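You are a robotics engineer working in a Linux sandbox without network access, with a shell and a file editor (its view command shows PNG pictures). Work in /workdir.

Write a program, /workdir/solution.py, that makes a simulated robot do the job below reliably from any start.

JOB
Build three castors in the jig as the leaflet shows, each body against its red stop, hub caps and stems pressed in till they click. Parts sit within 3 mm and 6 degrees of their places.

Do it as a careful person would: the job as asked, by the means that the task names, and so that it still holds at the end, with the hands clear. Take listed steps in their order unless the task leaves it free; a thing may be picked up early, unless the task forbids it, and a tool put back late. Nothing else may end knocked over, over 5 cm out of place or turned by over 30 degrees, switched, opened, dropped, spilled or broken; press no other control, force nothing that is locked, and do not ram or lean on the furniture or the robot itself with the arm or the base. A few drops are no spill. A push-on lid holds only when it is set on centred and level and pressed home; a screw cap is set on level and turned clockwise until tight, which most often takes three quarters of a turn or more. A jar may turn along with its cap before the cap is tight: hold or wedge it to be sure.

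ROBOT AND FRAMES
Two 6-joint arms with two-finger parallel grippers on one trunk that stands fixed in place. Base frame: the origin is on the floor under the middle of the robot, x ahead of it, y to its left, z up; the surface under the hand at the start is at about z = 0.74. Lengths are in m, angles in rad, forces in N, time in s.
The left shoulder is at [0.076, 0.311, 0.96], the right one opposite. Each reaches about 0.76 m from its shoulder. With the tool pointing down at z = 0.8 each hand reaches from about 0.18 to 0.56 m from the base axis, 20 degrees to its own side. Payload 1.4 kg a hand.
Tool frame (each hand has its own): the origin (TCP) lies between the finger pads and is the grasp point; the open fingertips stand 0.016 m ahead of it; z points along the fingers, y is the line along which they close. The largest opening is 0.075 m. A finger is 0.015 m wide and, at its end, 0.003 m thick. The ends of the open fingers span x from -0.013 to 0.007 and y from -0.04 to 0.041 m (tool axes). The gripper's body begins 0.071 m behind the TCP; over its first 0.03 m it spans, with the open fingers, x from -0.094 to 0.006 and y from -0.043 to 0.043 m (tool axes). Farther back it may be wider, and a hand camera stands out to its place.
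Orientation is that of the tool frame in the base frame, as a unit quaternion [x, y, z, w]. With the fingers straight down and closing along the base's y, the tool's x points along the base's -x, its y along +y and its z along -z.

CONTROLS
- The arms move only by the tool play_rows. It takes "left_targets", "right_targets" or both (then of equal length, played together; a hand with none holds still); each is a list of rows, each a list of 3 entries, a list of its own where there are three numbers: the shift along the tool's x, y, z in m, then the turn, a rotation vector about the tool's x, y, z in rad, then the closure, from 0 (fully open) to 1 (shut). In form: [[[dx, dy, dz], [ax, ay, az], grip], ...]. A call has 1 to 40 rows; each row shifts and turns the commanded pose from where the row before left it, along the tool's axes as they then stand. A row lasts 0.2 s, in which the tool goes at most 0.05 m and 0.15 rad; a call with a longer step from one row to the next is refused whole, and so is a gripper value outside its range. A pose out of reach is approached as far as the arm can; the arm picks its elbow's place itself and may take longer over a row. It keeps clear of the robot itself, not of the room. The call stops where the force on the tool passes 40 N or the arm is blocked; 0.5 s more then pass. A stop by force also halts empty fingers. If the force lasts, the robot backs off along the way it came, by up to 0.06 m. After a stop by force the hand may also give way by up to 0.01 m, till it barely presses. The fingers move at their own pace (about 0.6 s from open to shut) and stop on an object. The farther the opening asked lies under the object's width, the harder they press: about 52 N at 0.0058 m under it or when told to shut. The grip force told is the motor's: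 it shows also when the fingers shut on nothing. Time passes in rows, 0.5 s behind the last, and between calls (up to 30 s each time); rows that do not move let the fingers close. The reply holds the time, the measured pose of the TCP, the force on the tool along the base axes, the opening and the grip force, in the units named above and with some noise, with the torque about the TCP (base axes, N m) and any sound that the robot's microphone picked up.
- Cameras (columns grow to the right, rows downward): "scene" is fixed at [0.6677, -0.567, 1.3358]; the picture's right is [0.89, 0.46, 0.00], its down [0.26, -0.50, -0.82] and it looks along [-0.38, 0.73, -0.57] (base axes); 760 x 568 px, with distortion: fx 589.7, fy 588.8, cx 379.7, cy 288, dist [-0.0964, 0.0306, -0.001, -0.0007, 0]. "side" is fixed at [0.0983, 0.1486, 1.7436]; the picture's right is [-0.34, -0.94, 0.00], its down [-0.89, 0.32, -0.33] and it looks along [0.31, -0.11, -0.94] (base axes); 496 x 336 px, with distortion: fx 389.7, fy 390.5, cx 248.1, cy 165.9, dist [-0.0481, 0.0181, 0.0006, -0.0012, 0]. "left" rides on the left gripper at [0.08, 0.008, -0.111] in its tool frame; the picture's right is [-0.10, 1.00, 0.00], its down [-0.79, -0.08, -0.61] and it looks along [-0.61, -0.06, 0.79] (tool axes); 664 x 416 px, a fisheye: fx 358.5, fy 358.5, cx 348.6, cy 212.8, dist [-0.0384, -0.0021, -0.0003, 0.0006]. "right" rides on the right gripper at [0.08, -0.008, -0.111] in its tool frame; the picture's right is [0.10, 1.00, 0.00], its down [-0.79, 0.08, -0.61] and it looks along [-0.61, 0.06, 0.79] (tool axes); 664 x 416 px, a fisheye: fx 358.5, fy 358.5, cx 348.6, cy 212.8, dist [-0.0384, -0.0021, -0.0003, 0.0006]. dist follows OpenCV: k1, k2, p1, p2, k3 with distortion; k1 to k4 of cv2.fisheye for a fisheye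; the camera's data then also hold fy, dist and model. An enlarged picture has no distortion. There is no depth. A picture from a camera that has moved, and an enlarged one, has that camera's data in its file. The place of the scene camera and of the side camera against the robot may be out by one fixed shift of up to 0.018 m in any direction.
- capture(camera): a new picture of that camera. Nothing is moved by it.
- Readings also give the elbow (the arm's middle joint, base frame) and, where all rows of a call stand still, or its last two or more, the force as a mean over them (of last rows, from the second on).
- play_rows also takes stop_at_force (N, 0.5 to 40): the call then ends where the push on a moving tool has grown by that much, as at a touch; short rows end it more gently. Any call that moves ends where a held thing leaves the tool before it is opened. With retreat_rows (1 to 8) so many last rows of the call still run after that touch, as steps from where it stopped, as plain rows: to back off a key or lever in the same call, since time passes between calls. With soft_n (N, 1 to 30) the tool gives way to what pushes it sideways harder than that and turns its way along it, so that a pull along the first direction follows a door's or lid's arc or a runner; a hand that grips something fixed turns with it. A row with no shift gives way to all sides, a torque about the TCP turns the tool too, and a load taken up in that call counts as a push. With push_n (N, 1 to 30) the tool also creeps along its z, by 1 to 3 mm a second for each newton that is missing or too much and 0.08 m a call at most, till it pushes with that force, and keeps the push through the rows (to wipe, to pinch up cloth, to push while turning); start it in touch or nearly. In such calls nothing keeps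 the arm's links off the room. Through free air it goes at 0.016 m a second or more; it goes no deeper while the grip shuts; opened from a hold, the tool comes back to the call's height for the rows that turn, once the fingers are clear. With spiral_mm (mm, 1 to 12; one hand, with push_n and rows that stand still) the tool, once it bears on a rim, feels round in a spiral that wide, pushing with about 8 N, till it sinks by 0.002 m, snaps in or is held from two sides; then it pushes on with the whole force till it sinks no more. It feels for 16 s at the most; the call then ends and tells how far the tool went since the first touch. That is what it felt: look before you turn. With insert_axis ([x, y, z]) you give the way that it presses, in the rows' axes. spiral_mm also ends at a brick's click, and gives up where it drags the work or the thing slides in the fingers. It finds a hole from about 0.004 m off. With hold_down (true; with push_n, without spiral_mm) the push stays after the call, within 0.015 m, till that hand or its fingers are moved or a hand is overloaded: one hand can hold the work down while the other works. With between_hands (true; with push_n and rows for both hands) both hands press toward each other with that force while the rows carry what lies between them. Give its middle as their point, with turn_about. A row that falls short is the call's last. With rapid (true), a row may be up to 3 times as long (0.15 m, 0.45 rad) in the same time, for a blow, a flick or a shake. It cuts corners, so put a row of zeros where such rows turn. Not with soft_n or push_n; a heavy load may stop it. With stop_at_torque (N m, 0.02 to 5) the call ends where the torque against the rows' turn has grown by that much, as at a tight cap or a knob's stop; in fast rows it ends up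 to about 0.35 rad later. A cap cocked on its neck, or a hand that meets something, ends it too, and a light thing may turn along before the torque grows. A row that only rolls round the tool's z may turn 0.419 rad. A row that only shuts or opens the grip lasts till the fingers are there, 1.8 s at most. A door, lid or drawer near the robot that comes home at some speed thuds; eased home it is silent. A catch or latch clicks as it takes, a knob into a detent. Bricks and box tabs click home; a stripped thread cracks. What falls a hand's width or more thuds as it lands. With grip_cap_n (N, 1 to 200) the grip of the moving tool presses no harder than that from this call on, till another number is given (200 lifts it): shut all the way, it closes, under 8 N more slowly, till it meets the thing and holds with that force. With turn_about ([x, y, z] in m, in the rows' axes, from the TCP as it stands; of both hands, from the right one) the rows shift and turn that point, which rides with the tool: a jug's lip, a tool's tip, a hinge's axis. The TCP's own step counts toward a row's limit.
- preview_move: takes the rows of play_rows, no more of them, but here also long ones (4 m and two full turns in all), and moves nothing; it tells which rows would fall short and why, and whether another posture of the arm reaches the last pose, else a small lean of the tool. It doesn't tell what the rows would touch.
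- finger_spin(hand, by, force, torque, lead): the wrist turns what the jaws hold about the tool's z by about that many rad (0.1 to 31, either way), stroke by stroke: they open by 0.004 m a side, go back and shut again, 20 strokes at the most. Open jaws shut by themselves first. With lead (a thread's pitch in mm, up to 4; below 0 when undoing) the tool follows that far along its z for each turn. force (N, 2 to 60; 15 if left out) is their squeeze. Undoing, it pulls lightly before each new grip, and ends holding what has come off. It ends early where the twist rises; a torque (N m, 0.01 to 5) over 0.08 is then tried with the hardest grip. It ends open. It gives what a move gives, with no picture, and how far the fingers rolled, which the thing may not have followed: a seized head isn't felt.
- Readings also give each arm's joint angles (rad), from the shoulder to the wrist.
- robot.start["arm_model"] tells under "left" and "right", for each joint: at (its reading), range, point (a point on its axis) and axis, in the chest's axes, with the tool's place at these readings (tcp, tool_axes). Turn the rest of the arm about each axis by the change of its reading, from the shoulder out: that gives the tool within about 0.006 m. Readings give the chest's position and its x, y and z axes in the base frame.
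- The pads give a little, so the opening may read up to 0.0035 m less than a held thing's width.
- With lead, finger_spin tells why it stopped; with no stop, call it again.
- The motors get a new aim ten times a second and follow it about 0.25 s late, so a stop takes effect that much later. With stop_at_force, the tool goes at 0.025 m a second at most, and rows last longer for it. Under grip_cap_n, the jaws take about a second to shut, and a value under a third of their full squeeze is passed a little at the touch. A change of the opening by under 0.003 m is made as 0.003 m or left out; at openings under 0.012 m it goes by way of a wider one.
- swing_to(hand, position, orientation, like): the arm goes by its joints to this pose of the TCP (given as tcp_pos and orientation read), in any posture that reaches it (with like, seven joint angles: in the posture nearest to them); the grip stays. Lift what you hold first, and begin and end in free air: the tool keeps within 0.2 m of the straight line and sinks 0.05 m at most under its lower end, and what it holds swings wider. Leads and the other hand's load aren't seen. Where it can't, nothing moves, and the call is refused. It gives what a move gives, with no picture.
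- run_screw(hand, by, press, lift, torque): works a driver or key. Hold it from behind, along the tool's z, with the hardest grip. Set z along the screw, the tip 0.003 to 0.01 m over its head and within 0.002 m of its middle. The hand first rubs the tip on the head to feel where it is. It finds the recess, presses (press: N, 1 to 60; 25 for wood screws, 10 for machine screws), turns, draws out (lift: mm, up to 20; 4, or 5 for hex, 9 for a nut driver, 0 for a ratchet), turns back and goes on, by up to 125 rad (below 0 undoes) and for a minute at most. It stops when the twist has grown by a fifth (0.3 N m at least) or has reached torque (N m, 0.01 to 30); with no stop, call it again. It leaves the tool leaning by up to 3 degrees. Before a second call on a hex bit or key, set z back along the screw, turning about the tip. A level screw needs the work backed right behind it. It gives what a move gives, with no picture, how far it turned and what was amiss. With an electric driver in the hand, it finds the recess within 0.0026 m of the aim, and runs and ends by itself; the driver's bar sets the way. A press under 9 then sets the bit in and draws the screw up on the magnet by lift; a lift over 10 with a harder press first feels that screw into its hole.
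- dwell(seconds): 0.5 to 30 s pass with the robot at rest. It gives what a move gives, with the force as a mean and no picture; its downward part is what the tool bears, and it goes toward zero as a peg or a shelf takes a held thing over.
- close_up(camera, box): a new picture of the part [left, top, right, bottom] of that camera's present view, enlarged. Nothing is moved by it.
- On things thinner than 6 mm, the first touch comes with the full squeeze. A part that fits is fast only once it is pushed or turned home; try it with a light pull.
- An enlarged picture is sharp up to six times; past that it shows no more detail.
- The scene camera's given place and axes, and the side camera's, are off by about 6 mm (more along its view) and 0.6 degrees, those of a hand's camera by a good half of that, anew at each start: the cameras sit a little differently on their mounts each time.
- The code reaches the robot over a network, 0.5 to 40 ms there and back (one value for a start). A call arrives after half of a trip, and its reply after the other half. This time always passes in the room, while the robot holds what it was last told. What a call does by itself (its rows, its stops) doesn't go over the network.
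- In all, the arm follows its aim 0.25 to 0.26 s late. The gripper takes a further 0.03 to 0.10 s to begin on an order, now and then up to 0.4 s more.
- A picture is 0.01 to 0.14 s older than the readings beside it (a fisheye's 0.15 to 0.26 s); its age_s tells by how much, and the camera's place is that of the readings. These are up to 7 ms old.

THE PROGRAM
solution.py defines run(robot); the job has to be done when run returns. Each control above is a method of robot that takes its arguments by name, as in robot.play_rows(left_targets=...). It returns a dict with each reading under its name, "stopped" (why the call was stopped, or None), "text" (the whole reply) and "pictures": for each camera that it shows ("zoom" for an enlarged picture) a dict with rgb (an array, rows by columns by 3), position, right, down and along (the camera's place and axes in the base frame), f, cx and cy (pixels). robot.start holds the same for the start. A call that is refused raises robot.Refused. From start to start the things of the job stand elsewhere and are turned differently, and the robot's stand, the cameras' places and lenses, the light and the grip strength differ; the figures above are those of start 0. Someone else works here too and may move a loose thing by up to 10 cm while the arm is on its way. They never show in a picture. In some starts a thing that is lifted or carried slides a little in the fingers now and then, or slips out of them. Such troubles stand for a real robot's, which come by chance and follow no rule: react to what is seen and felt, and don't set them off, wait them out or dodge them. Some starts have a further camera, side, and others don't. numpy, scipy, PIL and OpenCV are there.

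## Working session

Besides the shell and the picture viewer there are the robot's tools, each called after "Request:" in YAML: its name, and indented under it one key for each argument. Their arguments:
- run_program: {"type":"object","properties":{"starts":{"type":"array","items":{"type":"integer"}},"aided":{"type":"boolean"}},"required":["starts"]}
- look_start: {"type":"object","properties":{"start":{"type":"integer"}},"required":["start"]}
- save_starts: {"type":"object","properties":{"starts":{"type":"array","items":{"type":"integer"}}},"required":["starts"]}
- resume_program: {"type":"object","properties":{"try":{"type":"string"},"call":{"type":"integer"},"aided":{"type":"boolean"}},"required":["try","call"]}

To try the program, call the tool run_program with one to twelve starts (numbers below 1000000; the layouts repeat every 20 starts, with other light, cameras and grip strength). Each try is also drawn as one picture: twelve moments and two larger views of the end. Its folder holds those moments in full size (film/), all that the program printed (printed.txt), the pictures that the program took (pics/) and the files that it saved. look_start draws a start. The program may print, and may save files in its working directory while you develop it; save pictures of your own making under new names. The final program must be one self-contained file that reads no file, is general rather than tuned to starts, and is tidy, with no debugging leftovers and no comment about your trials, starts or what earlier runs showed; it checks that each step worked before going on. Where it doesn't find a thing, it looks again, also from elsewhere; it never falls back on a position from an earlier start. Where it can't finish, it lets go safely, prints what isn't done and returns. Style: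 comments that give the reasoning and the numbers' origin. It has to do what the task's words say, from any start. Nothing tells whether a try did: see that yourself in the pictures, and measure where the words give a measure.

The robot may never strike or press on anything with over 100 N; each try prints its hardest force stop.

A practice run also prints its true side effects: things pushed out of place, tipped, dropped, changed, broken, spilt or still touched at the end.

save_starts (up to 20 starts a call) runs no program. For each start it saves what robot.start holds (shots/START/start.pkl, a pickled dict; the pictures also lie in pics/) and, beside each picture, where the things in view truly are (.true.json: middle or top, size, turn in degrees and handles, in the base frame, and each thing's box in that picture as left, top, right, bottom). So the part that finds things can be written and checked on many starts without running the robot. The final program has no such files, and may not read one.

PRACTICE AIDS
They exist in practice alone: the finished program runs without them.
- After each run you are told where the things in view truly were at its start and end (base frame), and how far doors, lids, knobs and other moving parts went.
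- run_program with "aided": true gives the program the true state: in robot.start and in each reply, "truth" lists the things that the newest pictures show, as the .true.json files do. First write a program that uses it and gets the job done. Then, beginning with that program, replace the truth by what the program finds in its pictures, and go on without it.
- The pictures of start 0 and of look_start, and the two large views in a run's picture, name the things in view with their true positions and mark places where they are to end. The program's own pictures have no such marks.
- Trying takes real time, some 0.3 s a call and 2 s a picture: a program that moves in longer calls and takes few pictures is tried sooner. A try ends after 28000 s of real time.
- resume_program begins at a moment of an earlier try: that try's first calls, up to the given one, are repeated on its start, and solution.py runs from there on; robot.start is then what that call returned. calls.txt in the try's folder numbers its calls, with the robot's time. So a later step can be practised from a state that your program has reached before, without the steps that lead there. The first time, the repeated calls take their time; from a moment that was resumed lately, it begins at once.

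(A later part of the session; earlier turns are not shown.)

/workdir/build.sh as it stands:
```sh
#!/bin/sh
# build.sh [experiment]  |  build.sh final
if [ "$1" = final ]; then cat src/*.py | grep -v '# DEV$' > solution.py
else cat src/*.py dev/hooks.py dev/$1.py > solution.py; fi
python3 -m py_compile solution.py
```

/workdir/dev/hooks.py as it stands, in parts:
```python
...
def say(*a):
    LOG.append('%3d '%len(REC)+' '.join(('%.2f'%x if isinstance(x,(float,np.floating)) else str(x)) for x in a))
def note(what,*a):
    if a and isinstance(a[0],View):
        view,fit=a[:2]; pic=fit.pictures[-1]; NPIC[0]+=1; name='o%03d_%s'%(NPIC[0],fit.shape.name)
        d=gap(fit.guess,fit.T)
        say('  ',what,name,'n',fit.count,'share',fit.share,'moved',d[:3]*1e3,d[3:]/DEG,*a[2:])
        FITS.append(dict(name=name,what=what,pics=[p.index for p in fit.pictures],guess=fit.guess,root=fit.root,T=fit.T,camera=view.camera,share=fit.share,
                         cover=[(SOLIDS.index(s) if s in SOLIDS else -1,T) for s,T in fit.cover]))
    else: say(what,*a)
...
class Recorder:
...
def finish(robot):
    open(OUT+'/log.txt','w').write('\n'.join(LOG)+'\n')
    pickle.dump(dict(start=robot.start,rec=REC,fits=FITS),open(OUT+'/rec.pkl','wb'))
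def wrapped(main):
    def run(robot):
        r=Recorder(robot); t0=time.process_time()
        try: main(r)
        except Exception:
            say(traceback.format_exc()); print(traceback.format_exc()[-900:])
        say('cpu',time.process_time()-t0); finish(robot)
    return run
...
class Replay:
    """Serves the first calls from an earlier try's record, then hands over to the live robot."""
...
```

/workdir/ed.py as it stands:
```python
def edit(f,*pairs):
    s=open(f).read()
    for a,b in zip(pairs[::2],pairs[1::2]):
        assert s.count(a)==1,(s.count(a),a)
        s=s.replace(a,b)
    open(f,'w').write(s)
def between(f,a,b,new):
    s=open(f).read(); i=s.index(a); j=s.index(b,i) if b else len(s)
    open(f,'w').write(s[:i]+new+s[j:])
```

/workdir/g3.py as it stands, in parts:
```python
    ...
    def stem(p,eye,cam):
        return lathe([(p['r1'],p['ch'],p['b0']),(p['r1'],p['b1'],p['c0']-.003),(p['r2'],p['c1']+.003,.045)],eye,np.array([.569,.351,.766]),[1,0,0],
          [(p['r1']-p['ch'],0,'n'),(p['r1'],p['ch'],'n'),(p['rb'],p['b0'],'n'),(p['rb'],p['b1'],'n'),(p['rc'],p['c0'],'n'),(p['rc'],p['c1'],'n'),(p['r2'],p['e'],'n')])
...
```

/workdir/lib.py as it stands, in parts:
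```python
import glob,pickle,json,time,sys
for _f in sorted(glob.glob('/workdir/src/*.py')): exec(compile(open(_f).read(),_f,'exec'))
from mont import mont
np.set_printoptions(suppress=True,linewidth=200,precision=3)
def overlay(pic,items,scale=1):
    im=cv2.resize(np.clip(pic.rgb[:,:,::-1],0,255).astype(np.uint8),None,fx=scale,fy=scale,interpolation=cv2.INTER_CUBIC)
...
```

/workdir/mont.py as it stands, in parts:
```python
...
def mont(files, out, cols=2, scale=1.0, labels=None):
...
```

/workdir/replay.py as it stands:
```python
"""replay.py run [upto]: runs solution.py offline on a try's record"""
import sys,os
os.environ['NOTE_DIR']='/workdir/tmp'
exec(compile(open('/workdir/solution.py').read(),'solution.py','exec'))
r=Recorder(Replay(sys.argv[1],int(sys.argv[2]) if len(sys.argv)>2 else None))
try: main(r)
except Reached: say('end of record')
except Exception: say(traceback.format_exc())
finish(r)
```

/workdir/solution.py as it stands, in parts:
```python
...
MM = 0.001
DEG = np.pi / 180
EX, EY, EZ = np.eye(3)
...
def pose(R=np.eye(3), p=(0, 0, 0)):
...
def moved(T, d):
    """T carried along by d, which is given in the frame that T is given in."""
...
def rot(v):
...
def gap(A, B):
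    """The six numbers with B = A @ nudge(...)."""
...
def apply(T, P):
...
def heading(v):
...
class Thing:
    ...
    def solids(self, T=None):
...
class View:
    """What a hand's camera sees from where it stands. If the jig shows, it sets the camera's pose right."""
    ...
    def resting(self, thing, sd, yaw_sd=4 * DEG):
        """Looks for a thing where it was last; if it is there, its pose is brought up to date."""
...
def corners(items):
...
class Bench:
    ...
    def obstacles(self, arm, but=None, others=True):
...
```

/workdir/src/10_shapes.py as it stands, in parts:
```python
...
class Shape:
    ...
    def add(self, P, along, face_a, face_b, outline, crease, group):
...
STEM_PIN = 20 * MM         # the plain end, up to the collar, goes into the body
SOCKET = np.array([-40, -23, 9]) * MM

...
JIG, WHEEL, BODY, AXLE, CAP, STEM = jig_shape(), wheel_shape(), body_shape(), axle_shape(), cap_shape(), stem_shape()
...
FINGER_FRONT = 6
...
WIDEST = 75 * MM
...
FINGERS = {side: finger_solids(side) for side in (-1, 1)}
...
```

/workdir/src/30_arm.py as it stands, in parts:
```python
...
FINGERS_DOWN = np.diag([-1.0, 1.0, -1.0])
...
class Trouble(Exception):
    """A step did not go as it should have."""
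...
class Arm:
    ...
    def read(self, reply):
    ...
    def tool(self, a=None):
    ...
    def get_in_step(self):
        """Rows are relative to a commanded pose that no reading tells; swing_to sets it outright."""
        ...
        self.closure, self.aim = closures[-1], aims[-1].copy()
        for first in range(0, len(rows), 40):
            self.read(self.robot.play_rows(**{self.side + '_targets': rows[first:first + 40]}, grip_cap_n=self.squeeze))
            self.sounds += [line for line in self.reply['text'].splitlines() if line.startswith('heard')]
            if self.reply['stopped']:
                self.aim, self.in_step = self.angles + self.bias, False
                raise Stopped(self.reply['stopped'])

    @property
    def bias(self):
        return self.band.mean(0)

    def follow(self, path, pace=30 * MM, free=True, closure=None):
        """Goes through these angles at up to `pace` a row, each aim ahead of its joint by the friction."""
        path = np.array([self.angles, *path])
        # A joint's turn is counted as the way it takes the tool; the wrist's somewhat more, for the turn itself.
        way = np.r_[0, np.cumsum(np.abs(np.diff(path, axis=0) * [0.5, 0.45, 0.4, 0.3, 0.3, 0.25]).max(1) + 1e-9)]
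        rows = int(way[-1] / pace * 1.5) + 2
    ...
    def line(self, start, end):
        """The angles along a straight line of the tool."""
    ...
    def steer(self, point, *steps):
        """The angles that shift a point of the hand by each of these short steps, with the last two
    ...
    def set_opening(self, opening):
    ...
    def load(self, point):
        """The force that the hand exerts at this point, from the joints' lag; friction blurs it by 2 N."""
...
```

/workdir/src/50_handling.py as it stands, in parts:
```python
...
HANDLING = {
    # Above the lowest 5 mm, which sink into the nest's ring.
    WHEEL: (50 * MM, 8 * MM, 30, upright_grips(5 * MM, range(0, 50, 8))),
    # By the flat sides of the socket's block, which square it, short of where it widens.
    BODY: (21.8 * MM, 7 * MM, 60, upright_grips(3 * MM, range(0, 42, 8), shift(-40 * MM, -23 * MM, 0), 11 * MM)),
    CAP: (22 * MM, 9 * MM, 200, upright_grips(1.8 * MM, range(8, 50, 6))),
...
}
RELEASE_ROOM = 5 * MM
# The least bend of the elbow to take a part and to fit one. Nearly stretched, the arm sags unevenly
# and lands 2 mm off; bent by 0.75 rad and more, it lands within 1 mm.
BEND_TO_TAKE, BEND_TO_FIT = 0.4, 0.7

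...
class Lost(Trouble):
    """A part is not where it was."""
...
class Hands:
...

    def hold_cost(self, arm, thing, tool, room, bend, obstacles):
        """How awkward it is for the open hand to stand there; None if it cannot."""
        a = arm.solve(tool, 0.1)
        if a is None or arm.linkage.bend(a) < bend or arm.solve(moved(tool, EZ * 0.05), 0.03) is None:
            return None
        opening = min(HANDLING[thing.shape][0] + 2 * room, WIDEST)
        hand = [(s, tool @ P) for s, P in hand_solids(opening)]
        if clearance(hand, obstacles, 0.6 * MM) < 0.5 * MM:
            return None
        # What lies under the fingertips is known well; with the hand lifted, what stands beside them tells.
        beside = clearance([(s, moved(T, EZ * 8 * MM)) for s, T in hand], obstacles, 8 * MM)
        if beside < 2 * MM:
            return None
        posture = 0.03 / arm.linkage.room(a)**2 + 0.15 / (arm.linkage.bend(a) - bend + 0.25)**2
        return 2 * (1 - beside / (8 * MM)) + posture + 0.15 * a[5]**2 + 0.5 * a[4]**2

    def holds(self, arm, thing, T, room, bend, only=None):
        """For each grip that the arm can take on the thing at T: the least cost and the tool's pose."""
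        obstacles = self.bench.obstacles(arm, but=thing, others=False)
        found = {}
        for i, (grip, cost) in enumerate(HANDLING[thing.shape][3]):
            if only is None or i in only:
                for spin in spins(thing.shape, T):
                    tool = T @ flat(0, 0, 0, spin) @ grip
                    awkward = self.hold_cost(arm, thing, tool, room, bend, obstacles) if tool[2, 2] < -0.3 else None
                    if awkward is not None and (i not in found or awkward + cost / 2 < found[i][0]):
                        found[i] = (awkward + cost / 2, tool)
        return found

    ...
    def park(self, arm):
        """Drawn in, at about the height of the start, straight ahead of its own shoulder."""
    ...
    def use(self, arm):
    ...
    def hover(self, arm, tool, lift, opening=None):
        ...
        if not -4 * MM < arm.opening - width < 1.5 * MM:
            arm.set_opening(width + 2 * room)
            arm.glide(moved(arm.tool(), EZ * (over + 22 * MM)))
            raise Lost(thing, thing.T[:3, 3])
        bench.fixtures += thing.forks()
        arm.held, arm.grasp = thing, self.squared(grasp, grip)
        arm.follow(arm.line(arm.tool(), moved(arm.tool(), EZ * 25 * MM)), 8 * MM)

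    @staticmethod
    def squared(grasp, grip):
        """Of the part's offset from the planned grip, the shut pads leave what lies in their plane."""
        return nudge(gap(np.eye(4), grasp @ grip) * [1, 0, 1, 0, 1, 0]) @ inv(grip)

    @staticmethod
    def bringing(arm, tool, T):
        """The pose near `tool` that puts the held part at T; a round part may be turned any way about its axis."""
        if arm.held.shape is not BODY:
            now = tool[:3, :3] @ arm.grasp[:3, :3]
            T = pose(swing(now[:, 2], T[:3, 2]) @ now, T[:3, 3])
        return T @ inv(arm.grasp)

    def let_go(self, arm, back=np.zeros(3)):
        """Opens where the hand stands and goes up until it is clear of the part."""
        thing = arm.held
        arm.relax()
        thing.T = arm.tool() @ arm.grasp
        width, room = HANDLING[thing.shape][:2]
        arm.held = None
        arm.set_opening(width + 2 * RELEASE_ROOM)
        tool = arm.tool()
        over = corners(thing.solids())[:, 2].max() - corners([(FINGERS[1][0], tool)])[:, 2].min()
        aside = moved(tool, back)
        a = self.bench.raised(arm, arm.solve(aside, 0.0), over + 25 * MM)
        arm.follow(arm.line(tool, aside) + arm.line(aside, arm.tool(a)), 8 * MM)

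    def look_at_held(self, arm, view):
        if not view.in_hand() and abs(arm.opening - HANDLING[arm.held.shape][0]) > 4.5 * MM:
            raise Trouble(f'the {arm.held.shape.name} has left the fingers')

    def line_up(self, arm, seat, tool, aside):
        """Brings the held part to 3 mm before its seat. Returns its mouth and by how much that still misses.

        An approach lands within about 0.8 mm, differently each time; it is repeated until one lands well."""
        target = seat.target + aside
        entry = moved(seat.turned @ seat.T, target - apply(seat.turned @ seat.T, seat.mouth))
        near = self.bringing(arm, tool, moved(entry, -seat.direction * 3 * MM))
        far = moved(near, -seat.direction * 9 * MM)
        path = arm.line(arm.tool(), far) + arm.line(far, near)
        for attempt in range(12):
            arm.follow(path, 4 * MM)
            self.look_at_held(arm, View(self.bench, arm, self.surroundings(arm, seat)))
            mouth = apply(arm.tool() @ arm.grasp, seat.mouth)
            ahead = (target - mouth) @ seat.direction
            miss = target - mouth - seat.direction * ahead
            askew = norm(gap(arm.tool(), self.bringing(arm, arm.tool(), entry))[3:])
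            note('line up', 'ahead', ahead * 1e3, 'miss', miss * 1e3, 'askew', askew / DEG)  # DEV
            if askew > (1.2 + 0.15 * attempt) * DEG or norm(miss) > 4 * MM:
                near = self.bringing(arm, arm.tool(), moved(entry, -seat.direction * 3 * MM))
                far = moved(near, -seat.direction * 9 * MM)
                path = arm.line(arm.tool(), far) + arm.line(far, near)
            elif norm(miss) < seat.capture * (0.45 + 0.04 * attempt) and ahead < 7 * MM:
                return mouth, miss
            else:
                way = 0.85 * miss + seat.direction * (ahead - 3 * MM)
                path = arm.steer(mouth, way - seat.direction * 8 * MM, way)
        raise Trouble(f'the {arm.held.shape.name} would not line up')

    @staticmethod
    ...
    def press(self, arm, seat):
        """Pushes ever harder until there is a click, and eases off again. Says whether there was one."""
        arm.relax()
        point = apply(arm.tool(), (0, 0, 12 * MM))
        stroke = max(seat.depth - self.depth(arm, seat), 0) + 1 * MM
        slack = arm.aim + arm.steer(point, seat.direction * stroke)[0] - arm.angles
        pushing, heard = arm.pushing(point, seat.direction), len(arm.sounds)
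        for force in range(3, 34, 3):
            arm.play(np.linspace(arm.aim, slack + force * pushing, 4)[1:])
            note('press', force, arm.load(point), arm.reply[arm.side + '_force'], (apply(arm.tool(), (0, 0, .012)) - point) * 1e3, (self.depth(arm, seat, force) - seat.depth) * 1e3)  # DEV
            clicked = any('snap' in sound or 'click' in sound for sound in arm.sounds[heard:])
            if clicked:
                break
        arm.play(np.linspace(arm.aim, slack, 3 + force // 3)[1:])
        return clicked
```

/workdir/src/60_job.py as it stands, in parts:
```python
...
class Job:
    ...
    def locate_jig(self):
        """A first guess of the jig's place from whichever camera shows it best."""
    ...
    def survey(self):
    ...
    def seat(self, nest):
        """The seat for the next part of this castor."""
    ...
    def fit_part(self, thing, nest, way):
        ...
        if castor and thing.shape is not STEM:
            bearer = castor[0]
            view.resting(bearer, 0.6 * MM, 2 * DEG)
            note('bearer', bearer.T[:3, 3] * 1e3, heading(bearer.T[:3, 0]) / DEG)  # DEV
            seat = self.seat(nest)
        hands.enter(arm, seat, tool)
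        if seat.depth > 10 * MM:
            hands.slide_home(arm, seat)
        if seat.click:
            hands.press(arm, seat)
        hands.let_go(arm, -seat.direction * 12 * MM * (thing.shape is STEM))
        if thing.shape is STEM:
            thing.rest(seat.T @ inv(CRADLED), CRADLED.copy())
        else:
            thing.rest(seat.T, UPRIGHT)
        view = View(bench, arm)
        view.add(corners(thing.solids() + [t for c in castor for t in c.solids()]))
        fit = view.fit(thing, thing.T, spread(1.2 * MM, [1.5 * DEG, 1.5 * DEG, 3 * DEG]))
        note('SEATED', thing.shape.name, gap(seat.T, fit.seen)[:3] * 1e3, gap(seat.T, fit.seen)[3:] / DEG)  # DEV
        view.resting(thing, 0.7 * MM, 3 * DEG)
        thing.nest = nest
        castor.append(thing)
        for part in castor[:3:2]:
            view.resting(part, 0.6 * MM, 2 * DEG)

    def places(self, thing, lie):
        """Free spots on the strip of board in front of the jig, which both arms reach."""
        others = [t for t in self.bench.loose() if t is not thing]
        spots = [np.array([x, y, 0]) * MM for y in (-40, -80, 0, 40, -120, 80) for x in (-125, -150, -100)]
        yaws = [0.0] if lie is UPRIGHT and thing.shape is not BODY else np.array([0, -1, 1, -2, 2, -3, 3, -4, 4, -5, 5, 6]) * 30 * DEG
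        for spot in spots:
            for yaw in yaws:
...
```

```bash
cd /workdir && cat > e.py <<'E'
exec(open('ed.py').read())
edit('src/50_handling.py',
"""    def hold_cost(self, arm, thing, tool, room, bend, obstacles):""",
"""    @staticmethod
    def hold_cost(arm, tool, opening, bend, obstacles):""",
"""        opening = min(HANDLING[thing.shape][0] + 2 * room, WIDEST)
        hand = [""","""        hand = [""",
"""        found = {}
        for i, (grip""","""        opening, found = min(HANDLING[thing.shape][0] + 2 * room, WIDEST), {}
        for i, (grip""",
"self.hold_cost(arm, thing, tool, room, bend, obstacles)","self.hold_cost(arm, tool, opening, bend, obstacles)",
"""            clicked = any('snap' in sound or 'click' in sound for sound in arm.sounds[heard:])
""","""            clicked = arm.clicked(heard)
""")
open('src/50_handling.py','a').write('''
    @staticmethod
    def vice(stem, tilt):
        """The tool's pose with one pad behind the red stop and the other's straight edge on the stem's shank."""
        R = rot(-EZ * np.pi / 2) @ rot(-EY * tilt) @ FINGERS_DOWN
        shank, collar = apply(stem.T, np.outer((16 * MM, COLLAR), EZ))
        return pose(R, np.r_[(collar[0] + STOP_BACK) / 2, shank[1:]] - R @ SHANK)

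    def clamp(self, stem):
        """Presses a started stem home with the fingers as a vice, between its collar and the back of the stop.

        The jig lies loose and slides at some 10 N, less than a stem takes; the vice puts no load on it."""
        bench, ways = self.bench, []
        for arm, tilt in itertools.product(bench.arms, np.arange(4, 17, 3) * DEG):
            cost = self.hold_cost(arm, self.vice(stem, tilt), WIDEST, BEND_TO_TAKE, bench.obstacles(arm, stem, False))
            if cost is not None:
                ways.append((cost + (tilt / (8 * DEG) - 1)**2, arm, tilt))
        if not ways:
            raise Trouble('no hand can press the stem')
        _, arm, tilt = min(ways, key=lambda w: w[0])
        self.use(arm)
        arm.squeeze, heard = 200, len(arm.sounds)
        for bite in (0.6 * MM, 1.2 * MM, 0.6 * MM, 1.8 * MM):
            beside = moved(self.vice(stem, tilt), -EY * 2 * MM)
            self.hover(arm, beside, EZ * 55 * MM, WIDEST)
            view = View(bench, arm)
            view.add(corners(stem.solids()))
            if not view.resting(stem, 1.5 * MM, 2 * DEG):
                raise Lost(stem, stem.T[:3, 3])
            beside = moved(self.vice(stem, tilt), -EY * 2 * MM)
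            above = moved(beside, EZ * 45 * MM)
            arm.follow(arm.line(arm.tool(), above) + arm.line(above, beside), 6 * MM, free=False)
            for attempt in range(6):
                View(bench, arm, corners(stem.solids() + [(FINGERS[1][0], arm.tool())])).resting(stem, 1.2 * MM, 1.5 * DEG)
                edge = apply(arm.tool(), SHANK)
                miss = apply(self.vice(stem, tilt), SHANK) - edge
                note('vice miss', miss * 1e3, gap(arm.tool(), self.vice(stem, tilt))[3:] / DEG)  # DEV
                if miss[1] < 0.3 * MM and abs(miss[0]) < 2.5 * MM and abs(miss[2]) < 2 * MM:
                    break
                arm.follow(arm.steer(edge, miss - EY * 3 * MM, miss + EY * bite), 2 * MM, free=False)
            arm.set_opening(STOP_BACK - apply(stem.T, EZ * COLLAR)[0] + 4 * MM)
            View(bench, arm, corners(stem.solids() + [(FINGERS[1][0], arm.tool())]))  # DEV
            arm.set_opening(0)
            note('clamped', arm.opening * 1e3, arm.reply[arm.side + '_finger_force'], arm.load(edge), arm.sounds[heard:])  # DEV
            View(bench, arm, corners(stem.solids() + [(FINGERS[1][0], arm.tool())])).resting(stem, 1.2 * MM, 1.5 * DEG)  # DEV
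            arm.set_opening(WIDEST)
            aside = moved(arm.tool(), -EY * 2 * MM)
            arm.follow(arm.line(arm.tool(), aside) + arm.line(aside, moved(aside, EZ * 55 * MM)), 6 * MM)
            if arm.clicked(heard):
                return
        raise Trouble('the stem does not click in')
''')
edit('src/50_handling.py',"""RELEASE_ROOM = 5 * MM
""","""RELEASE_ROOM = 5 * MM
# In the tool's frame: the stem's axis when the fingers' straight edge lies on its shank, 4 mm up from their tips.
SHANK = np.array([FINGER_FRONT + 5.5, 0, 12]) * MM
""")
edit('src/10_shapes.py',"""SOCKET = np.array""","""COLLAR = 23.6 * MM         # from the stem's outer end to its collar, which stands 2.5 mm proud of the shank
STOP_BACK = 14.5 * MM
SOCKET = np.array""")
edit('src/30_arm.py',"""    @property
    def bias(self):""","""    def clicked(self, since):
        return any('snap' in sound or 'click' in sound for sound in self.sounds[since:])

    @property
    def bias(self):""")
edit('src/60_job.py',"""        if seat.click:
            hands.press(arm, seat)
""","""        if thing.shape is CAP:
            hands.press(arm, seat)
""","""        for part in castor[:3:2]:
            view.resting(part, 0.6 * MM, 2 * DEG)
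""","""        for part in castor[:3:2]:
            view.resting(part, 0.6 * MM, 2 * DEG)
        if thing.shape is STEM:
            hands.clamp(thing)
            view = View(bench, arm)  # DEV
            view.add(corners([t for c in castor for t in c.solids()]))  # DEV
            view.resting(thing, 0.7 * MM, 3 * DEG); view.resting(castor[2], 0.7 * MM, 3 * DEG)  # DEV
            note('END', thing.T[:3, 3] * 1e3, castor[2].T[:3, 3] * 1e3, heading(castor[2].T[:3, 0]) / DEG)  # DEV
""")
edit('dev/hooks.py',"""        r=Recorder(robot); t0=time.process_time()
""","""        r=Recorder(Replay(*RESUME,robot) if RESUME else robot); t0=time.process_time()
""","say('cpu',time.process_time()-t0); finish(robot)","say('cpu',time.process_time()-t0); finish(r)","FITS=[]\n","FITS=[]; RESUME=None\n")
E
python3 e.py && ./build.sh x1 && python3 replay.py runs/018_start0 220 && tail -3 tmp/log.txt && echo "RESUME=('/workdir/runs/018_start0',220)" >> solution.py
```

```text
219 tried [0.   0.08 0.8 ] 0 5.92 [ 0.86  0.1  -1.73]
220 home -0.69 [ 1.43 -0.12 -2.55]
220 end of record
```

Request:
resume_program:
  try: "018_start0"
  call: 220

```text
start 0: the program ran to its end; ended at 384 s after 24 calls; force stops 0; side effects: none; picture: runs/020_start0/film.png
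truly, at the start (base frame, m): castor axle middle [0.306, 0.005, 0.78], turned -144.0 degrees; castor wheel middle [0.35, 0.415, 0.757], turned -90.0 degrees; castor wheel middle [0.35, 0.335, 0.757], turned -90.0 degrees; castor body middle [0.36, -0.062, 0.758], turned -90.0 degrees; castor axle middle [0.307, -0.147, 0.78], turned -175.0 degrees; castor wheel middle [0.43, 0.415, 0.757], turned -90.0 degrees; castor wheel middle [0.43, 0.335, 0.757], turned -90.0 degrees; castor body middle [0.45, -0.062, 0.758], turned -90.0 degrees; castor axle middle [0.528, -0.153, 0.78], turned -54.0 degrees; castor wheel middle [0.51, 0.415, 0.757], turned -90.0 degrees; castor wheel middle [0.51, 0.335, 0.757], turned -90.0 degrees; castor body middle [0.54, -0.062, 0.758], turned -90.0 degrees; hub cap middle [0.6, 0.19, 0.755], turned -90.0 degrees; castor stem middle [0.592, 0.406, 0.766], turned -90.0 degrees; hub cap middle [0.6, 0.13, 0.755], turned -90.0 degrees; castor stem middle [0.592, 0.351, 0.766], turned -90.0 degrees
truly, at the end (base frame, m): castor axle middle [0.47, 0.145, 0.79], turned -124.0 degrees; castor wheel middle [0.35, 0.415, 0.757], turned -90.0 degrees; castor wheel middle [0.47, 0.146, 0.77], turned -162.0 degrees; castor body middle [0.46, 0.139, 0.788], turned -92.0 degrees; castor axle middle [0.307, -0.147, 0.78], turned -175.0 degrees; castor wheel middle [0.43, 0.415, 0.757], turned -90.0 degrees; castor wheel middle [0.471, 0.146, 0.805], turned -115.0 degrees; castor body middle [0.45, -0.062, 0.758], turned -90.0 degrees; castor axle middle [0.528, -0.153, 0.78], turned -54.0 degrees; castor wheel middle [0.51, 0.415, 0.757], turned -90.0 degrees; castor wheel middle [0.51, 0.335, 0.757], turned -90.0 degrees; castor body middle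 [0.54, -0.062, 0.758], turned -90.0 degrees; hub cap middle [0.47, 0.145, 0.821], turned -102.0 degrees; castor stem middle [0.592, 0.406, 0.766], turned -90.0 degrees; hub cap middle [0.6, 0.13, 0.755], turned -90.0 degrees; castor stem middle [0.592, 0.351, 0.766], turned -90.0 degrees
```

```bash
cd /workdir && ls runs/020_start0 runs/020_start0/pics; cat runs/020_start0/printed.txt; awk '$1>=220' runs/020_start0/log.txt
```

```text
runs/020_start0:
calls.txt
film
film.png
log.txt
pics
printed.txt
rec.pkl
solution.py

runs/020_start0/pics:
261_left.json
261_left.png
262_zoom.json
262_zoom.png
264_left.json
264_left.png
265_zoom.json
265_zoom.png
267_zoom.json
267_zoom.png
269_zoom.json
269_zoom.png
272_zoom.json
272_zoom.png
274_zoom.json
274_zoom.png
276_zoom.json
276_zoom.png
278_zoom.json
278_zoom.png
281_left.json
281_left.png
282_zoom.json
282_zoom.png
220 home -0.69 [ 1.43 -0.12 -2.55]
224    jig o181_jig n 220 share 0.85 moved [ 0.16 -0.    0.03] [0.01 0.   0.01]
225    jig o182_jig n 275 share 0.73 moved [0.07 0.29 0.25] [-0.06  0.2  -0.06]
225    fit o183_stem n 199 share 0.73 moved [ 0.29 -1.8  -1.3 ] [-1.34  0.23  0.  ]
225 SEATED stem [ 0.29 -1.8  -1.3 ] [-1.34  0.23  0.  ]
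225    fit o184_stem n 199 share 0.74 moved [ 0.32 -1.81 -1.28] [-1.34  0.19  0.01]
225    fit o185_axle n 0 share 0.00 moved [0. 0. 0.] [0. 0. 0.]
225    fit o186_body n 129 share 0.41 moved [-0.54 -0.37  0.04] [ 0.1  -0.07  1.31]
227    jig o187_jig n 115 share 0.89 moved [-0.03  0.01 -0.2 ] [-0.03  0.09 -0.01]
228    jig o188_jig n 126 share 0.82 moved [ 0.14 -0.15 -0.3 ] [-0.08  0.07 -0.08]
228    fit o189_stem n 154 share 0.72 moved [ 0.26 -0.39  0.24] [-0.19 -0.12 -0.03]
230    jig o190_jig n 133 share 0.84 moved [ 0.12 -0.08 -0.74] [-0.05  0.24  0.06]
230    fit o191_stem n 82 share 0.79 moved [ 0.65  0.28 -0.12] [-0.37 -0.47 -0.06]
230 vice miss [0.34 2.32 1.31] [ 0.24  0.1  -0.09]
232    jig o192_jig n 135 share 0.83 moved [0.95 0.2  0.56] [-0.26  0.08  0.23]
232    fit o193_stem n 77 share 0.79 moved [0.36 1.18 0.27] [ 2.04 -0.3  -0.04]
232 vice miss [2.35 0.01 3.79] [-0.11 -0.35  0.31]
234    jig o194_jig n 134 share 0.82 moved [1.07 0.12 0.61] [-0.27  0.05  0.17]
234    fit o195_stem n 78 share 0.81 moved [ 0.33  0.59 -0.25] [ 0.63 -0.29 -0.03]
234 vice miss [ 2.24 -0.21  2.8 ] [-0.43 -0.51  0.38]
236    jig o196_jig n 149 share 0.78 moved [1.15 0.12 0.54] [-0.23  0.03  0.15]
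236    fit o197_stem n 79 share 0.81 moved [ 0.46  1.01 -0.2 ] [ 0.36 -0.28 -0.05]
236 vice miss [ 1.43 -0.46  1.54] [-0.72 -0.66  0.47]
238    jig o198_jig n 132 share 0.78 moved [1.23 0.2  0.64] [-0.21 -0.    0.16]
239 TEXT heard: snap
239 clamped 55.90 51.70 [-0.1   0.04  1.69] ['heard: snap']
240    jig o199_jig n 129 share 0.79 moved [0.88 0.17 0.75] [-0.24  0.04  0.15]
240    fit o200_stem n 63 share 0.82 moved [ 0.24 -0.7   1.93] [-1.63 -0.15 -0.02]
243    jig o201_jig n 121 share 0.88 moved [-0.34 -0.72  0.19] [-0.07  0.09  0.02]
244    jig o202_jig n 244 share 0.75 moved [ 0.19 -0.09  0.28] [-0.04  0.   -0.  ]
244    fit o203_stem n 143 share 0.76 moved [ 0.28  0.63 -0.91] [ 1.15 -0.28 -0.02]
244    fit o204_body n 84 share 0.84 moved [ 0.51 -0.18 -0.38] [ 0.31 -0.4  -0.62]
244 END [-66.04 -20.97  38.72] [ 0.68  0.32 29.62] -1.33
244 cpu 11.06
```

```bash
cd /workdir && python3 ov.py runs/020_start0 3 560 183 189 191 197 200 203
```

```text
(no output)
```

View /workdir/tmp/ov.png

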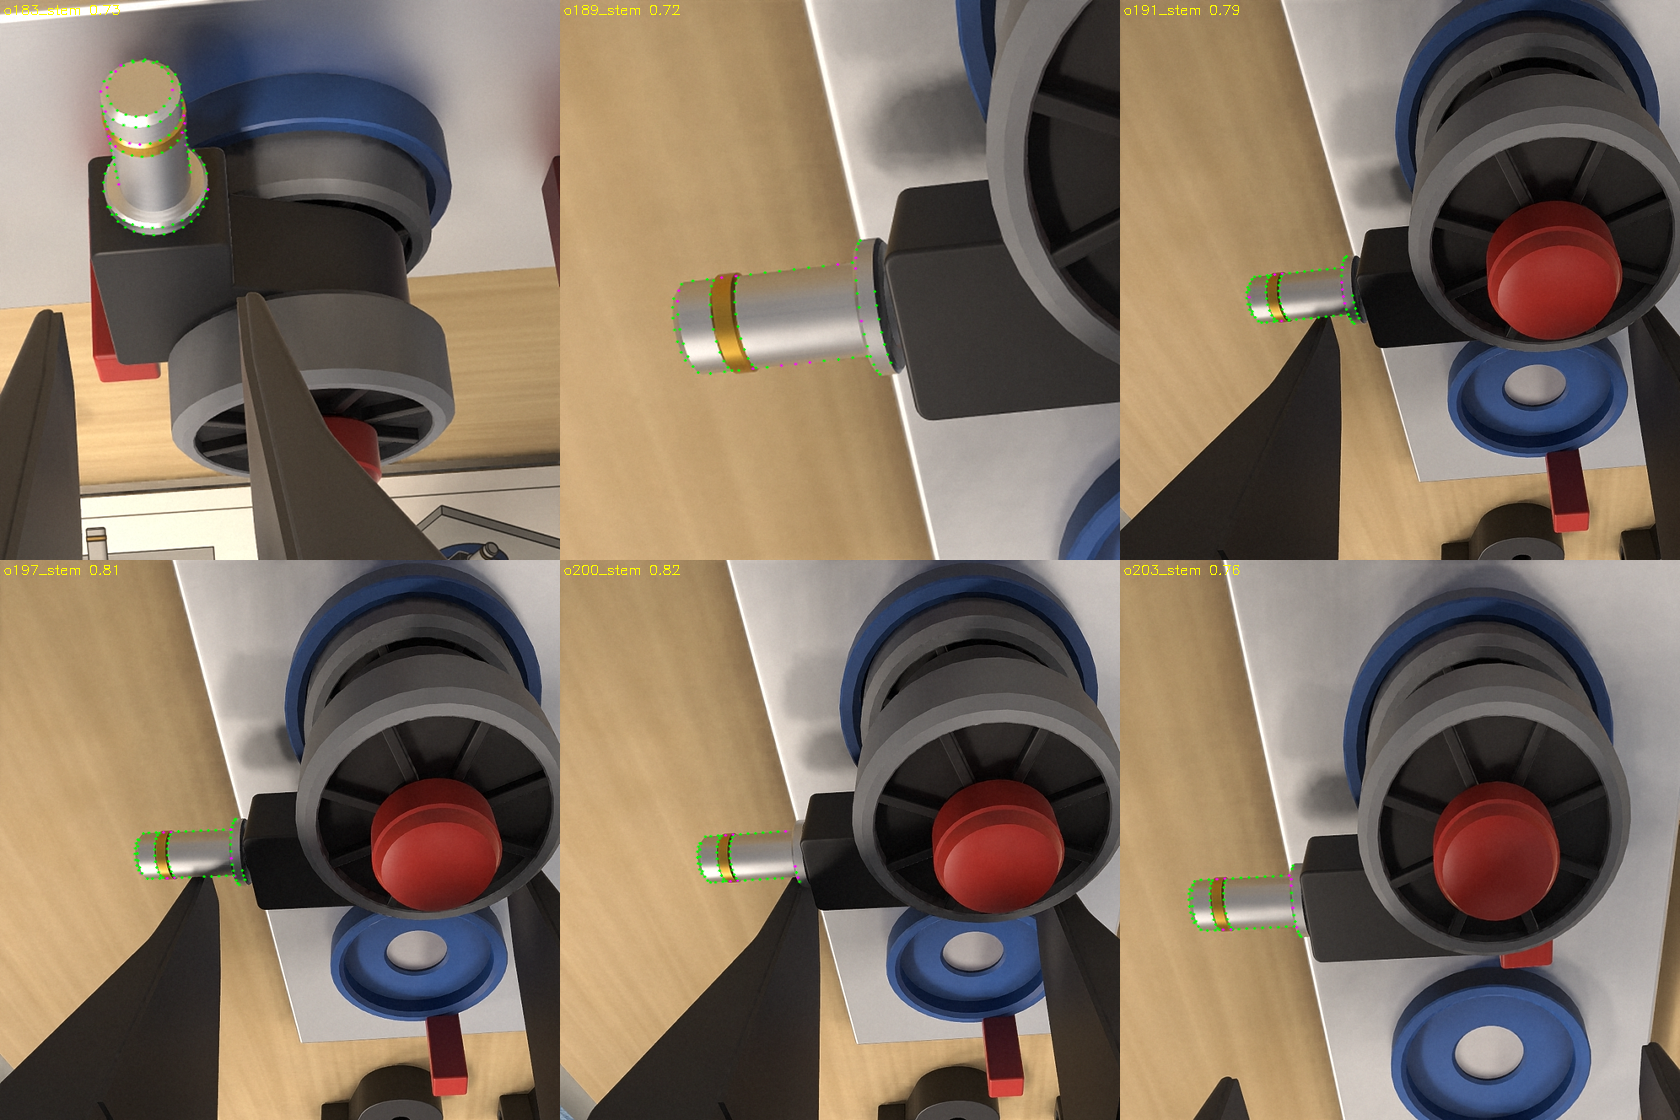

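```bash
cd /workdir && cat > dev/x6.py <<'E'
def main(robot):
    job=Job(robot); job.locate_jig()
    for a in job.arms: a.get_in_step()
    job.hands.park(job.arms[0]); job.survey()
run=wrapped(main)
E
./build.sh x6; cat tr.py; ls runs/019_start0; grep -n "body" runs/019_start0/printed.txt | head
```

```text
import json,glob,numpy as np
def truth(s):
    T=[]
    for f in glob.glob(f'shots/{s}/pics/*.true.json'):
        for t in json.load(open(f))['things']:
            if not any(u['name']==t['name'] and np.allclose(u['centre'],t['centre'],atol=1e-3) for u in T): T.append(t)
    return T
if __name__=='__main__':
  for s in range(20):
    T=truth(s)
    print('==',s)
    for n in sorted(set(t['name'] for t in T)):
        print('  ',n[-5:],' '.join('(%.3f %.3f %.3f y%d t%d)'%(*t['centre'],t['yaw'],t['tilt']) for t in T if t['name']==n))
calls.txt
film
film.png
log.txt
pics
printed.txt
rec.pkl
solution.py
```

Request:
run_program:
  starts: [21,25,34,36,29,22]

```text
start 21: the program ran to its end; ended at 43 s after 24 calls; force stops 0; side effects: none; picture: runs/021_start21/film.png
truly, at the start (base frame, m): castor axle middle [0.319, 0.018, 0.78], turned 30.0 degrees; castor wheel middle [0.35, 0.415, 0.757], turned -90.0 degrees; castor wheel middle [0.331, 0.26, 0.757], turned -40.0 degrees; castor body middle [0.36, -0.062, 0.758], turned -90.0 degrees; castor axle middle [0.323, -0.185, 0.772], turned 119.0 degrees; castor wheel middle [0.43, 0.415, 0.757], turned -90.0 degrees; castor wheel middle [0.43, 0.335, 0.757], turned -90.0 degrees; castor body middle [0.45, -0.062, 0.758], turned -90.0 degrees; castor axle middle [0.547, -0.214, 0.747], turned -178.0 degrees; castor wheel middle [0.522, 0.445, 0.757], turned -118.0 degrees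; castor wheel middle [0.51, 0.335, 0.757], turned -90.0 degrees; castor body middle [0.54, -0.062, 0.758], turned -90.0 degrees; hub cap middle [0.6, 0.19, 0.755], turned -90.0 degrees; castor stem middle [0.592, 0.406, 0.766], turned -90.0 degrees; hub cap middle [0.6, 0.13, 0.755], turned -90.0 degrees; castor stem middle [0.592, 0.351, 0.766], turned -90.0 degrees
truly, at the end (base frame, m): castor axle middle [0.319, 0.018, 0.78], turned 30.0 degrees; castor wheel middle [0.35, 0.415, 0.757], turned -90.0 degrees; castor wheel middle [0.331, 0.26, 0.757], turned -40.0 degrees; castor body middle [0.36, -0.062, 0.758], turned -90.0 degrees; castor axle middle [0.323, -0.185, 0.772], turned 119.0 degrees; castor wheel middle [0.43, 0.415, 0.757], turned -90.0 degrees; castor wheel middle [0.43, 0.335, 0.757], turned -90.0 degrees; castor body middle [0.45, -0.062, 0.758], turned -90.0 degrees; castor axle middle [0.547, -0.214, 0.747], turned -178.0 degrees; castor wheel middle [0.522, 0.445, 0.757], turned -118.0 degrees; castor wheel middle [0.51, 0.335, 0.757], turned -90.0 degrees; castor body middle [0.54, -0.062, 0.758], turned -90.0 degrees; hub cap middle [0.6, 0.19, 0.755], turned -90.0 degrees; castor stem middle [0.592, 0.406, 0.766], turned -90.0 degrees; hub cap middle [0.6, 0.13, 0.755], turned -90.0 degrees; castor stem middle [0.592, 0.351, 0.766], turned -90.0 degrees

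start 25: the program ran to its end; ended at 41 s after 24 calls; force stops 0; side effects: none; picture: runs/021_start25/film.png
truly, at the start (base frame, m): castor axle middle [0.343, -0.105, 0.747], turned 178.0 degrees; castor wheel middle [0.314, 0.521, 0.757], turned -90.0 degrees; castor wheel middle [0.314, 0.406, 0.757], turned 48.0 degrees; castor body middle [0.324, 0.044, 0.758], turned -90.0 degrees; castor axle middle [0.301, -0.047, 0.78], turned -47.0 degrees; castor wheel middle [0.394, 0.521, 0.757], turned -90.0 degrees; castor wheel middle [0.394, 0.441, 0.757], turned -90.0 degrees; castor body middle [0.414, 0.044, 0.758], turned -90.0 degrees; castor axle middle [0.28, 0.105, 0.78], turned -95.0 degrees; castor wheel middle [0.474, 0.521, 0.757], turned -90.0 degrees; castor wheel middle [0.627, 0.541, 0.757], turned -19.0 degrees; castor body middle [0.504, 0.044, 0.758], turned -90.0 degrees; hub cap middle [0.564, 0.296, 0.755], turned -90.0 degrees; castor stem middle [0.556, 0.512, 0.766], turned -90.0 degrees; hub cap middle [0.564, 0.236, 0.755], turned -90.0 degrees; castor stem middle [0.556, 0.457, 0.766], turned -90.0 degrees
truly, at the end (base frame, m): castor axle middle [0.343, -0.105, 0.747], turned 178.0 degrees; castor wheel middle [0.314, 0.521, 0.757], turned -90.0 degrees; castor wheel middle [0.314, 0.406, 0.757], turned 48.0 degrees; castor body middle [0.324, 0.044, 0.758], turned -90.0 degrees; castor axle middle [0.301, -0.047, 0.78], turned -47.0 degrees; castor wheel middle [0.394, 0.521, 0.757], turned -90.0 degrees; castor wheel middle [0.394, 0.441, 0.757], turned -90.0 degrees; castor body middle [0.414, 0.044, 0.758], turned -90.0 degrees; castor axle middle [0.28, 0.105, 0.78], turned -95.0 degrees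; castor wheel middle [0.474, 0.521, 0.757], turned -90.0 degrees; castor wheel middle [0.627, 0.541, 0.757], turned -19.0 degrees; castor body middle [0.504, 0.044, 0.758], turned -90.0 degrees; hub cap middle [0.564, 0.296, 0.755], turned -90.0 degrees; castor stem middle [0.556, 0.512, 0.766], turned -90.0 degrees; hub cap middle [0.564, 0.236, 0.755], turned -90.0 degrees; castor stem middle [0.556, 0.457, 0.766], turned -90.0 degrees

start 34: the program ran to its end; ended at 43 s after 24 calls; force stops 0; side effects: none; picture: runs/021_start34/film.png
truly, at the start (base frame, m): castor axle middle [0.708, 0.016, 0.78], turned 8.0 degrees; castor wheel middle [0.362, 0.496, 0.757], turned 10.0 degrees; castor wheel middle [0.211, 0.184, 0.757], turned -45.0 degrees; castor body middle [0.498, -0.09, 0.758], turned -45.0 degrees; castor axle middle [0.362, -0.033, 0.78], turned 124.0 degrees; castor wheel middle [0.211, 0.297, 0.757], turned -45.0 degrees; castor wheel middle [0.267, 0.241, 0.757], turned -45.0 degrees; castor body middle [0.562, -0.026, 0.758], turned -45.0 degrees; castor axle middle [0.513, -0.181, 0.78], turned -17.0 degrees; castor wheel middle [0.267, 0.354, 0.757], turned -45.0 degrees; castor wheel middle [0.324, 0.297, 0.757], turned -45.0 degrees; castor body middle [0.626, 0.038, 0.758], turned -45.0 degrees; hub cap middle [0.49, 0.258, 0.755], turned -45.0 degrees; castor stem middle [0.332, 0.405, 0.766], turned -45.0 degrees; hub cap middle [0.532, 0.216, 0.755], turned -45.0 degrees; castor stem middle [0.371, 0.366, 0.766], turned -45.0 degrees
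truly, at the end (base frame, m): castor axle middle [0.708, 0.016, 0.78], turned 8.0 degrees; castor wheel middle [0.362, 0.496, 0.757], turned 10.0 degrees; castor wheel middle [0.211, 0.184, 0.757], turned -45.0 degrees; castor body middle [0.498, -0.09, 0.758], turned -45.0 degrees; castor axle middle [0.362, -0.033, 0.78], turned 124.0 degrees; castor wheel middle [0.211, 0.297, 0.757], turned -45.0 degrees; castor wheel middle [0.267, 0.241, 0.757], turned -45.0 degrees; castor body middle [0.562, -0.026, 0.758], turned -45.0 degrees; castor axle middle [0.513, -0.181, 0.78], turned -17.0 degrees; castor wheel middle [0.267, 0.354, 0.757], turned -45.0 degrees; castor wheel middle [0.324, 0.297, 0.757], turned -45.0 degrees; castor body middle [0.626, 0.038, 0.758], turned -45.0 degrees; hub cap middle [0.49, 0.258, 0.755], turned -45.0 degrees; castor stem middle [0.332, 0.405, 0.766], turned -45.0 degrees; hub cap middle [0.532, 0.216, 0.755], turned -45.0 degrees; castor stem middle [0.371, 0.366, 0.766], turned -45.0 degrees

start 36: the program ran to its end; ended at 44 s after 24 calls; force stops 0; side effects: none; picture: runs/021_start36/film.png
truly, at the start (base frame, m): castor axle middle [0.298, -0.139, 0.747], turned 3.0 degrees; castor wheel middle [0.279, 0.486, 0.757], turned -90.0 degrees; castor wheel middle [0.279, 0.406, 0.757], turned -90.0 degrees; castor body middle [0.289, 0.009, 0.758], turned -90.0 degrees; castor axle middle [0.523, -0.091, 0.78], turned -66.0 degrees; castor wheel middle [0.359, 0.486, 0.757], turned -90.0 degrees; castor wheel middle [0.359, 0.406, 0.757], turned -90.0 degrees; castor body middle [0.379, 0.009, 0.758], turned -90.0 degrees; castor axle middle [0.472, -0.086, 0.78], turned -151.0 degrees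; castor wheel middle [0.439, 0.486, 0.757], turned -90.0 degrees; castor wheel middle [0.439, 0.406, 0.757], turned -90.0 degrees; castor body middle [0.469, 0.009, 0.758], turned -90.0 degrees; hub cap middle [0.529, 0.261, 0.755], turned -90.0 degrees; castor stem middle [0.521, 0.476, 0.766], turned -90.0 degrees; hub cap middle [0.529, 0.201, 0.755], turned -90.0 degrees; castor stem middle [0.521, 0.421, 0.766], turned -90.0 degrees
truly, at the end (base frame, m): castor axle middle [0.298, -0.139, 0.747], turned 3.0 degrees; castor wheel middle [0.279, 0.486, 0.757], turned -90.0 degrees; castor wheel middle [0.279, 0.406, 0.757], turned -90.0 degrees; castor body middle [0.289, 0.009, 0.758], turned -90.0 degrees; castor axle middle [0.523, -0.091, 0.78], turned -66.0 degrees; castor wheel middle [0.359, 0.486, 0.757], turned -90.0 degrees; castor wheel middle [0.359, 0.406, 0.757], turned -90.0 degrees; castor body middle [0.379, 0.009, 0.758], turned -90.0 degrees; castor axle middle [0.472, -0.086, 0.78], turned -151.0 degrees; castor wheel middle [0.439, 0.486, 0.757], turned -90.0 degrees; castor wheel middle [0.439, 0.406, 0.757], turned -90.0 degrees; castor body middle [0.469, 0.009, 0.758], turned -90.0 degrees; hub cap middle [0.529, 0.261, 0.755], turned -90.0 degrees; castor stem middle [0.521, 0.476, 0.766], turned -90.0 degrees; hub cap middle [0.529, 0.201, 0.755], turned -90.0 degrees; castor stem middle [0.521, 0.421, 0.766], turned -90.0 degrees

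start 29: the program ran to its end; ended at 43 s after 24 calls; force stops 0; side effects: none; picture: runs/021_start29/film.png
truly, at the start (base frame, m): castor axle middle [0.287, -0.12, 0.78], turned -79.0 degrees; castor wheel middle [0.314, 0.45, 0.757], turned -90.0 degrees; castor wheel middle [0.296, 0.341, 0.757], turned 24.0 degrees; castor body middle [0.324, -0.027, 0.758], turned -90.0 degrees; castor axle middle [0.535, -0.122, 0.78], turned -147.0 degrees; castor wheel middle [0.394, 0.45, 0.757], turned -90.0 degrees; castor wheel middle [0.394, 0.37, 0.757], turned -90.0 degrees; castor body middle [0.414, -0.027, 0.758], turned -90.0 degrees; castor axle middle [0.59, -0.056, 0.78], turned -65.0 degrees; castor wheel middle [0.474, 0.45, 0.757], turned -90.0 degrees; castor wheel middle [0.474, 0.37, 0.757], turned -90.0 degrees; castor body middle [0.504, -0.027, 0.758], turned -90.0 degrees; hub cap middle [0.564, 0.225, 0.755], turned -90.0 degrees; castor stem middle [0.556, 0.441, 0.766], turned -90.0 degrees; hub cap middle [0.564, 0.165, 0.755], turned -90.0 degrees; castor stem middle [0.556, 0.386, 0.766], turned -90.0 degrees
truly, at the end (base frame, m): castor axle middle [0.287, -0.12, 0.78], turned -79.0 degrees; castor wheel middle [0.314, 0.45, 0.757], turned -90.0 degrees; castor wheel middle [0.296, 0.341, 0.757], turned 24.0 degrees; castor body middle [0.324, -0.027, 0.758], turned -90.0 degrees; castor axle middle [0.535, -0.122, 0.78], turned -147.0 degrees; castor wheel middle [0.394, 0.45, 0.757], turned -90.0 degrees; castor wheel middle [0.394, 0.37, 0.757], turned -90.0 degrees; castor body middle [0.414, -0.027, 0.758], turned -90.0 degrees; castor axle middle [0.59, -0.056, 0.78], turned -65.0 degrees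; castor wheel middle [0.474, 0.45, 0.757], turned -90.0 degrees; castor wheel middle [0.474, 0.37, 0.757], turned -90.0 degrees; castor body middle [0.504, -0.027, 0.758], turned -90.0 degrees; hub cap middle [0.564, 0.225, 0.755], turned -90.0 degrees; castor stem middle [0.556, 0.441, 0.766], turned -90.0 degrees; hub cap middle [0.564, 0.165, 0.755], turned -90.0 degrees; castor stem middle [0.556, 0.386, 0.766], turned -90.0 degrees

start 22: the program ran to its end; ended at 43 s after 24 calls; force stops 0; side effects: none; picture: runs/021_start22/film.png
truly, at the start (base frame, m): castor axle middle [0.299, -0.09, 0.78], turned -139.0 degrees; castor wheel middle [0.279, 0.486, 0.757], turned -90.0 degrees; castor wheel middle [0.269, 0.346, 0.757], turned 102.0 degrees; castor body middle [0.289, 0.009, 0.758], turned -90.0 degrees; castor axle middle [0.566, -0.013, 0.78], turned 178.0 degrees; castor wheel middle [0.578, 0.517, 0.757], turned 125.0 degrees; castor wheel middle [0.359, 0.406, 0.757], turned -90.0 degrees; castor body middle [0.379, 0.009, 0.758], turned -90.0 degrees; castor axle middle [0.473, -0.149, 0.747], turned 1.0 degrees; castor wheel middle [0.412, 0.511, 0.757], turned 96.0 degrees; castor wheel middle [0.439, 0.406, 0.757], turned -90.0 degrees; castor body middle [0.469, 0.009, 0.758], turned -90.0 degrees; hub cap middle [0.529, 0.261, 0.755], turned -90.0 degrees; castor stem middle [0.521, 0.476, 0.766], turned -90.0 degrees; hub cap middle [0.529, 0.201, 0.755], turned -90.0 degrees; castor stem middle [0.521, 0.421, 0.766], turned -90.0 degrees
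truly, at the end (base frame, m): castor axle middle [0.299, -0.09, 0.78], turned -139.0 degrees; castor wheel middle [0.279, 0.486, 0.757], turned -90.0 degrees; castor wheel middle [0.269, 0.346, 0.757], turned 102.0 degrees; castor body middle [0.289, 0.009, 0.758], turned -90.0 degrees; castor axle middle [0.566, -0.013, 0.78], turned 178.0 degrees; castor wheel middle [0.578, 0.517, 0.757], turned 125.0 degrees; castor wheel middle [0.359, 0.406, 0.757], turned -90.0 degrees; castor body middle [0.379, 0.009, 0.758], turned -90.0 degrees; castor axle middle [0.473, -0.149, 0.747], turned 1.0 degrees; castor wheel middle [0.412, 0.511, 0.757], turned 96.0 degrees; castor wheel middle [0.439, 0.406, 0.757], turned -90.0 degrees; castor body middle [0.469, 0.009, 0.758], turned -90.0 degrees; hub cap middle [0.529, 0.261, 0.755], turned -90.0 degrees; castor stem middle [0.521, 0.476, 0.766], turned -90.0 degrees; hub cap middle [0.529, 0.201, 0.755], turned -90.0 degrees; castor stem middle [0.521, 0.421, 0.766], turned -90.0 degrees
```

```bash
cd /workdir && for s in 21 25 34 36 29 22; do echo == $s; cut -c1-130 runs/021_start$s/log.txt | awk '{printf "%s:%s/%s  ", $2,$5,$7} END{print ""}'; done; python3 - <<'E'
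import glob,cv2
from mont import mont
for s in (21,34):
    fs=[f for f in sorted(glob.glob(f'runs/021_start{s}/pics/*.png')) if not f.split('/')[-1].startswith('000') and 'zoom' not in f]
    mont([cv2.imread(f) for f in fs],f'tmp/m{s}.png',3,0.9,[f.split('/')[-1] for f in fs])
E
```

```text
== 21
jig:266/0.93  fingers:232/0.86  jig:266/0.93  jig:86/0.63  jig:91/0.90  jig:252/0.92  jig:269/0.94  fingers:232/0.89  jig:269/0.94  jig:224/0.95  jig:218/0.94  jig:261/0.89  jig:270/0.92  cpu:/  
== 25
jig:257/0.90  fingers:232/0.90  jig:257/0.90  jig:155/0.81  jig:112/0.86  jig:252/0.91  jig:268/0.94  fingers:232/0.93  jig:268/0.94  jig:212/0.95  jig:190/0.94  jig:261/0.88  jig:268/0.92  cpu:/  
== 34
jig:267/0.94  fingers:232/0.92  jig:267/0.94  jig:243/0.94  jig:75/0.95  jig:256/0.94  jig:266/0.95  fingers:232/0.91  jig:266/0.95  jig:224/0.96  jig:186/0.96  jig:263/0.91  jig:268/0.93  cpu:/  
== 36
jig:264/0.95  fingers:232/0.76  jig:264/0.95  jig:191/0.91  jig:124/0.92  jig:253/0.94  jig:257/0.93  fingers:232/0.91  jig:258/0.93  jig:214/0.95  jig:183/0.93  jig:263/0.89  jig:269/0.92  cpu:/  
== 29
jig:260/0.92  fingers:232/0.77  jig:260/0.92  jig:66/0.83  jig:130/0.91  jig:252/0.93  jig:267/0.92  fingers:232/0.92  jig:267/0.92  jig:221/0.94  jig:194/0.92  jig:261/0.85  jig:270/0.90  cpu:/  
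== 22
jig:260/0.94  fingers:232/0.82  jig:260/0.94  jig:130/0.73  jig:134/0.90  jig:253/0.93  jig:264/0.95  fingers:232/0.88  jig:263/0.95  jig:205/0.96  jig:191/0.94  jig:263/0.92  jig:269/0.94  cpu:/  
```

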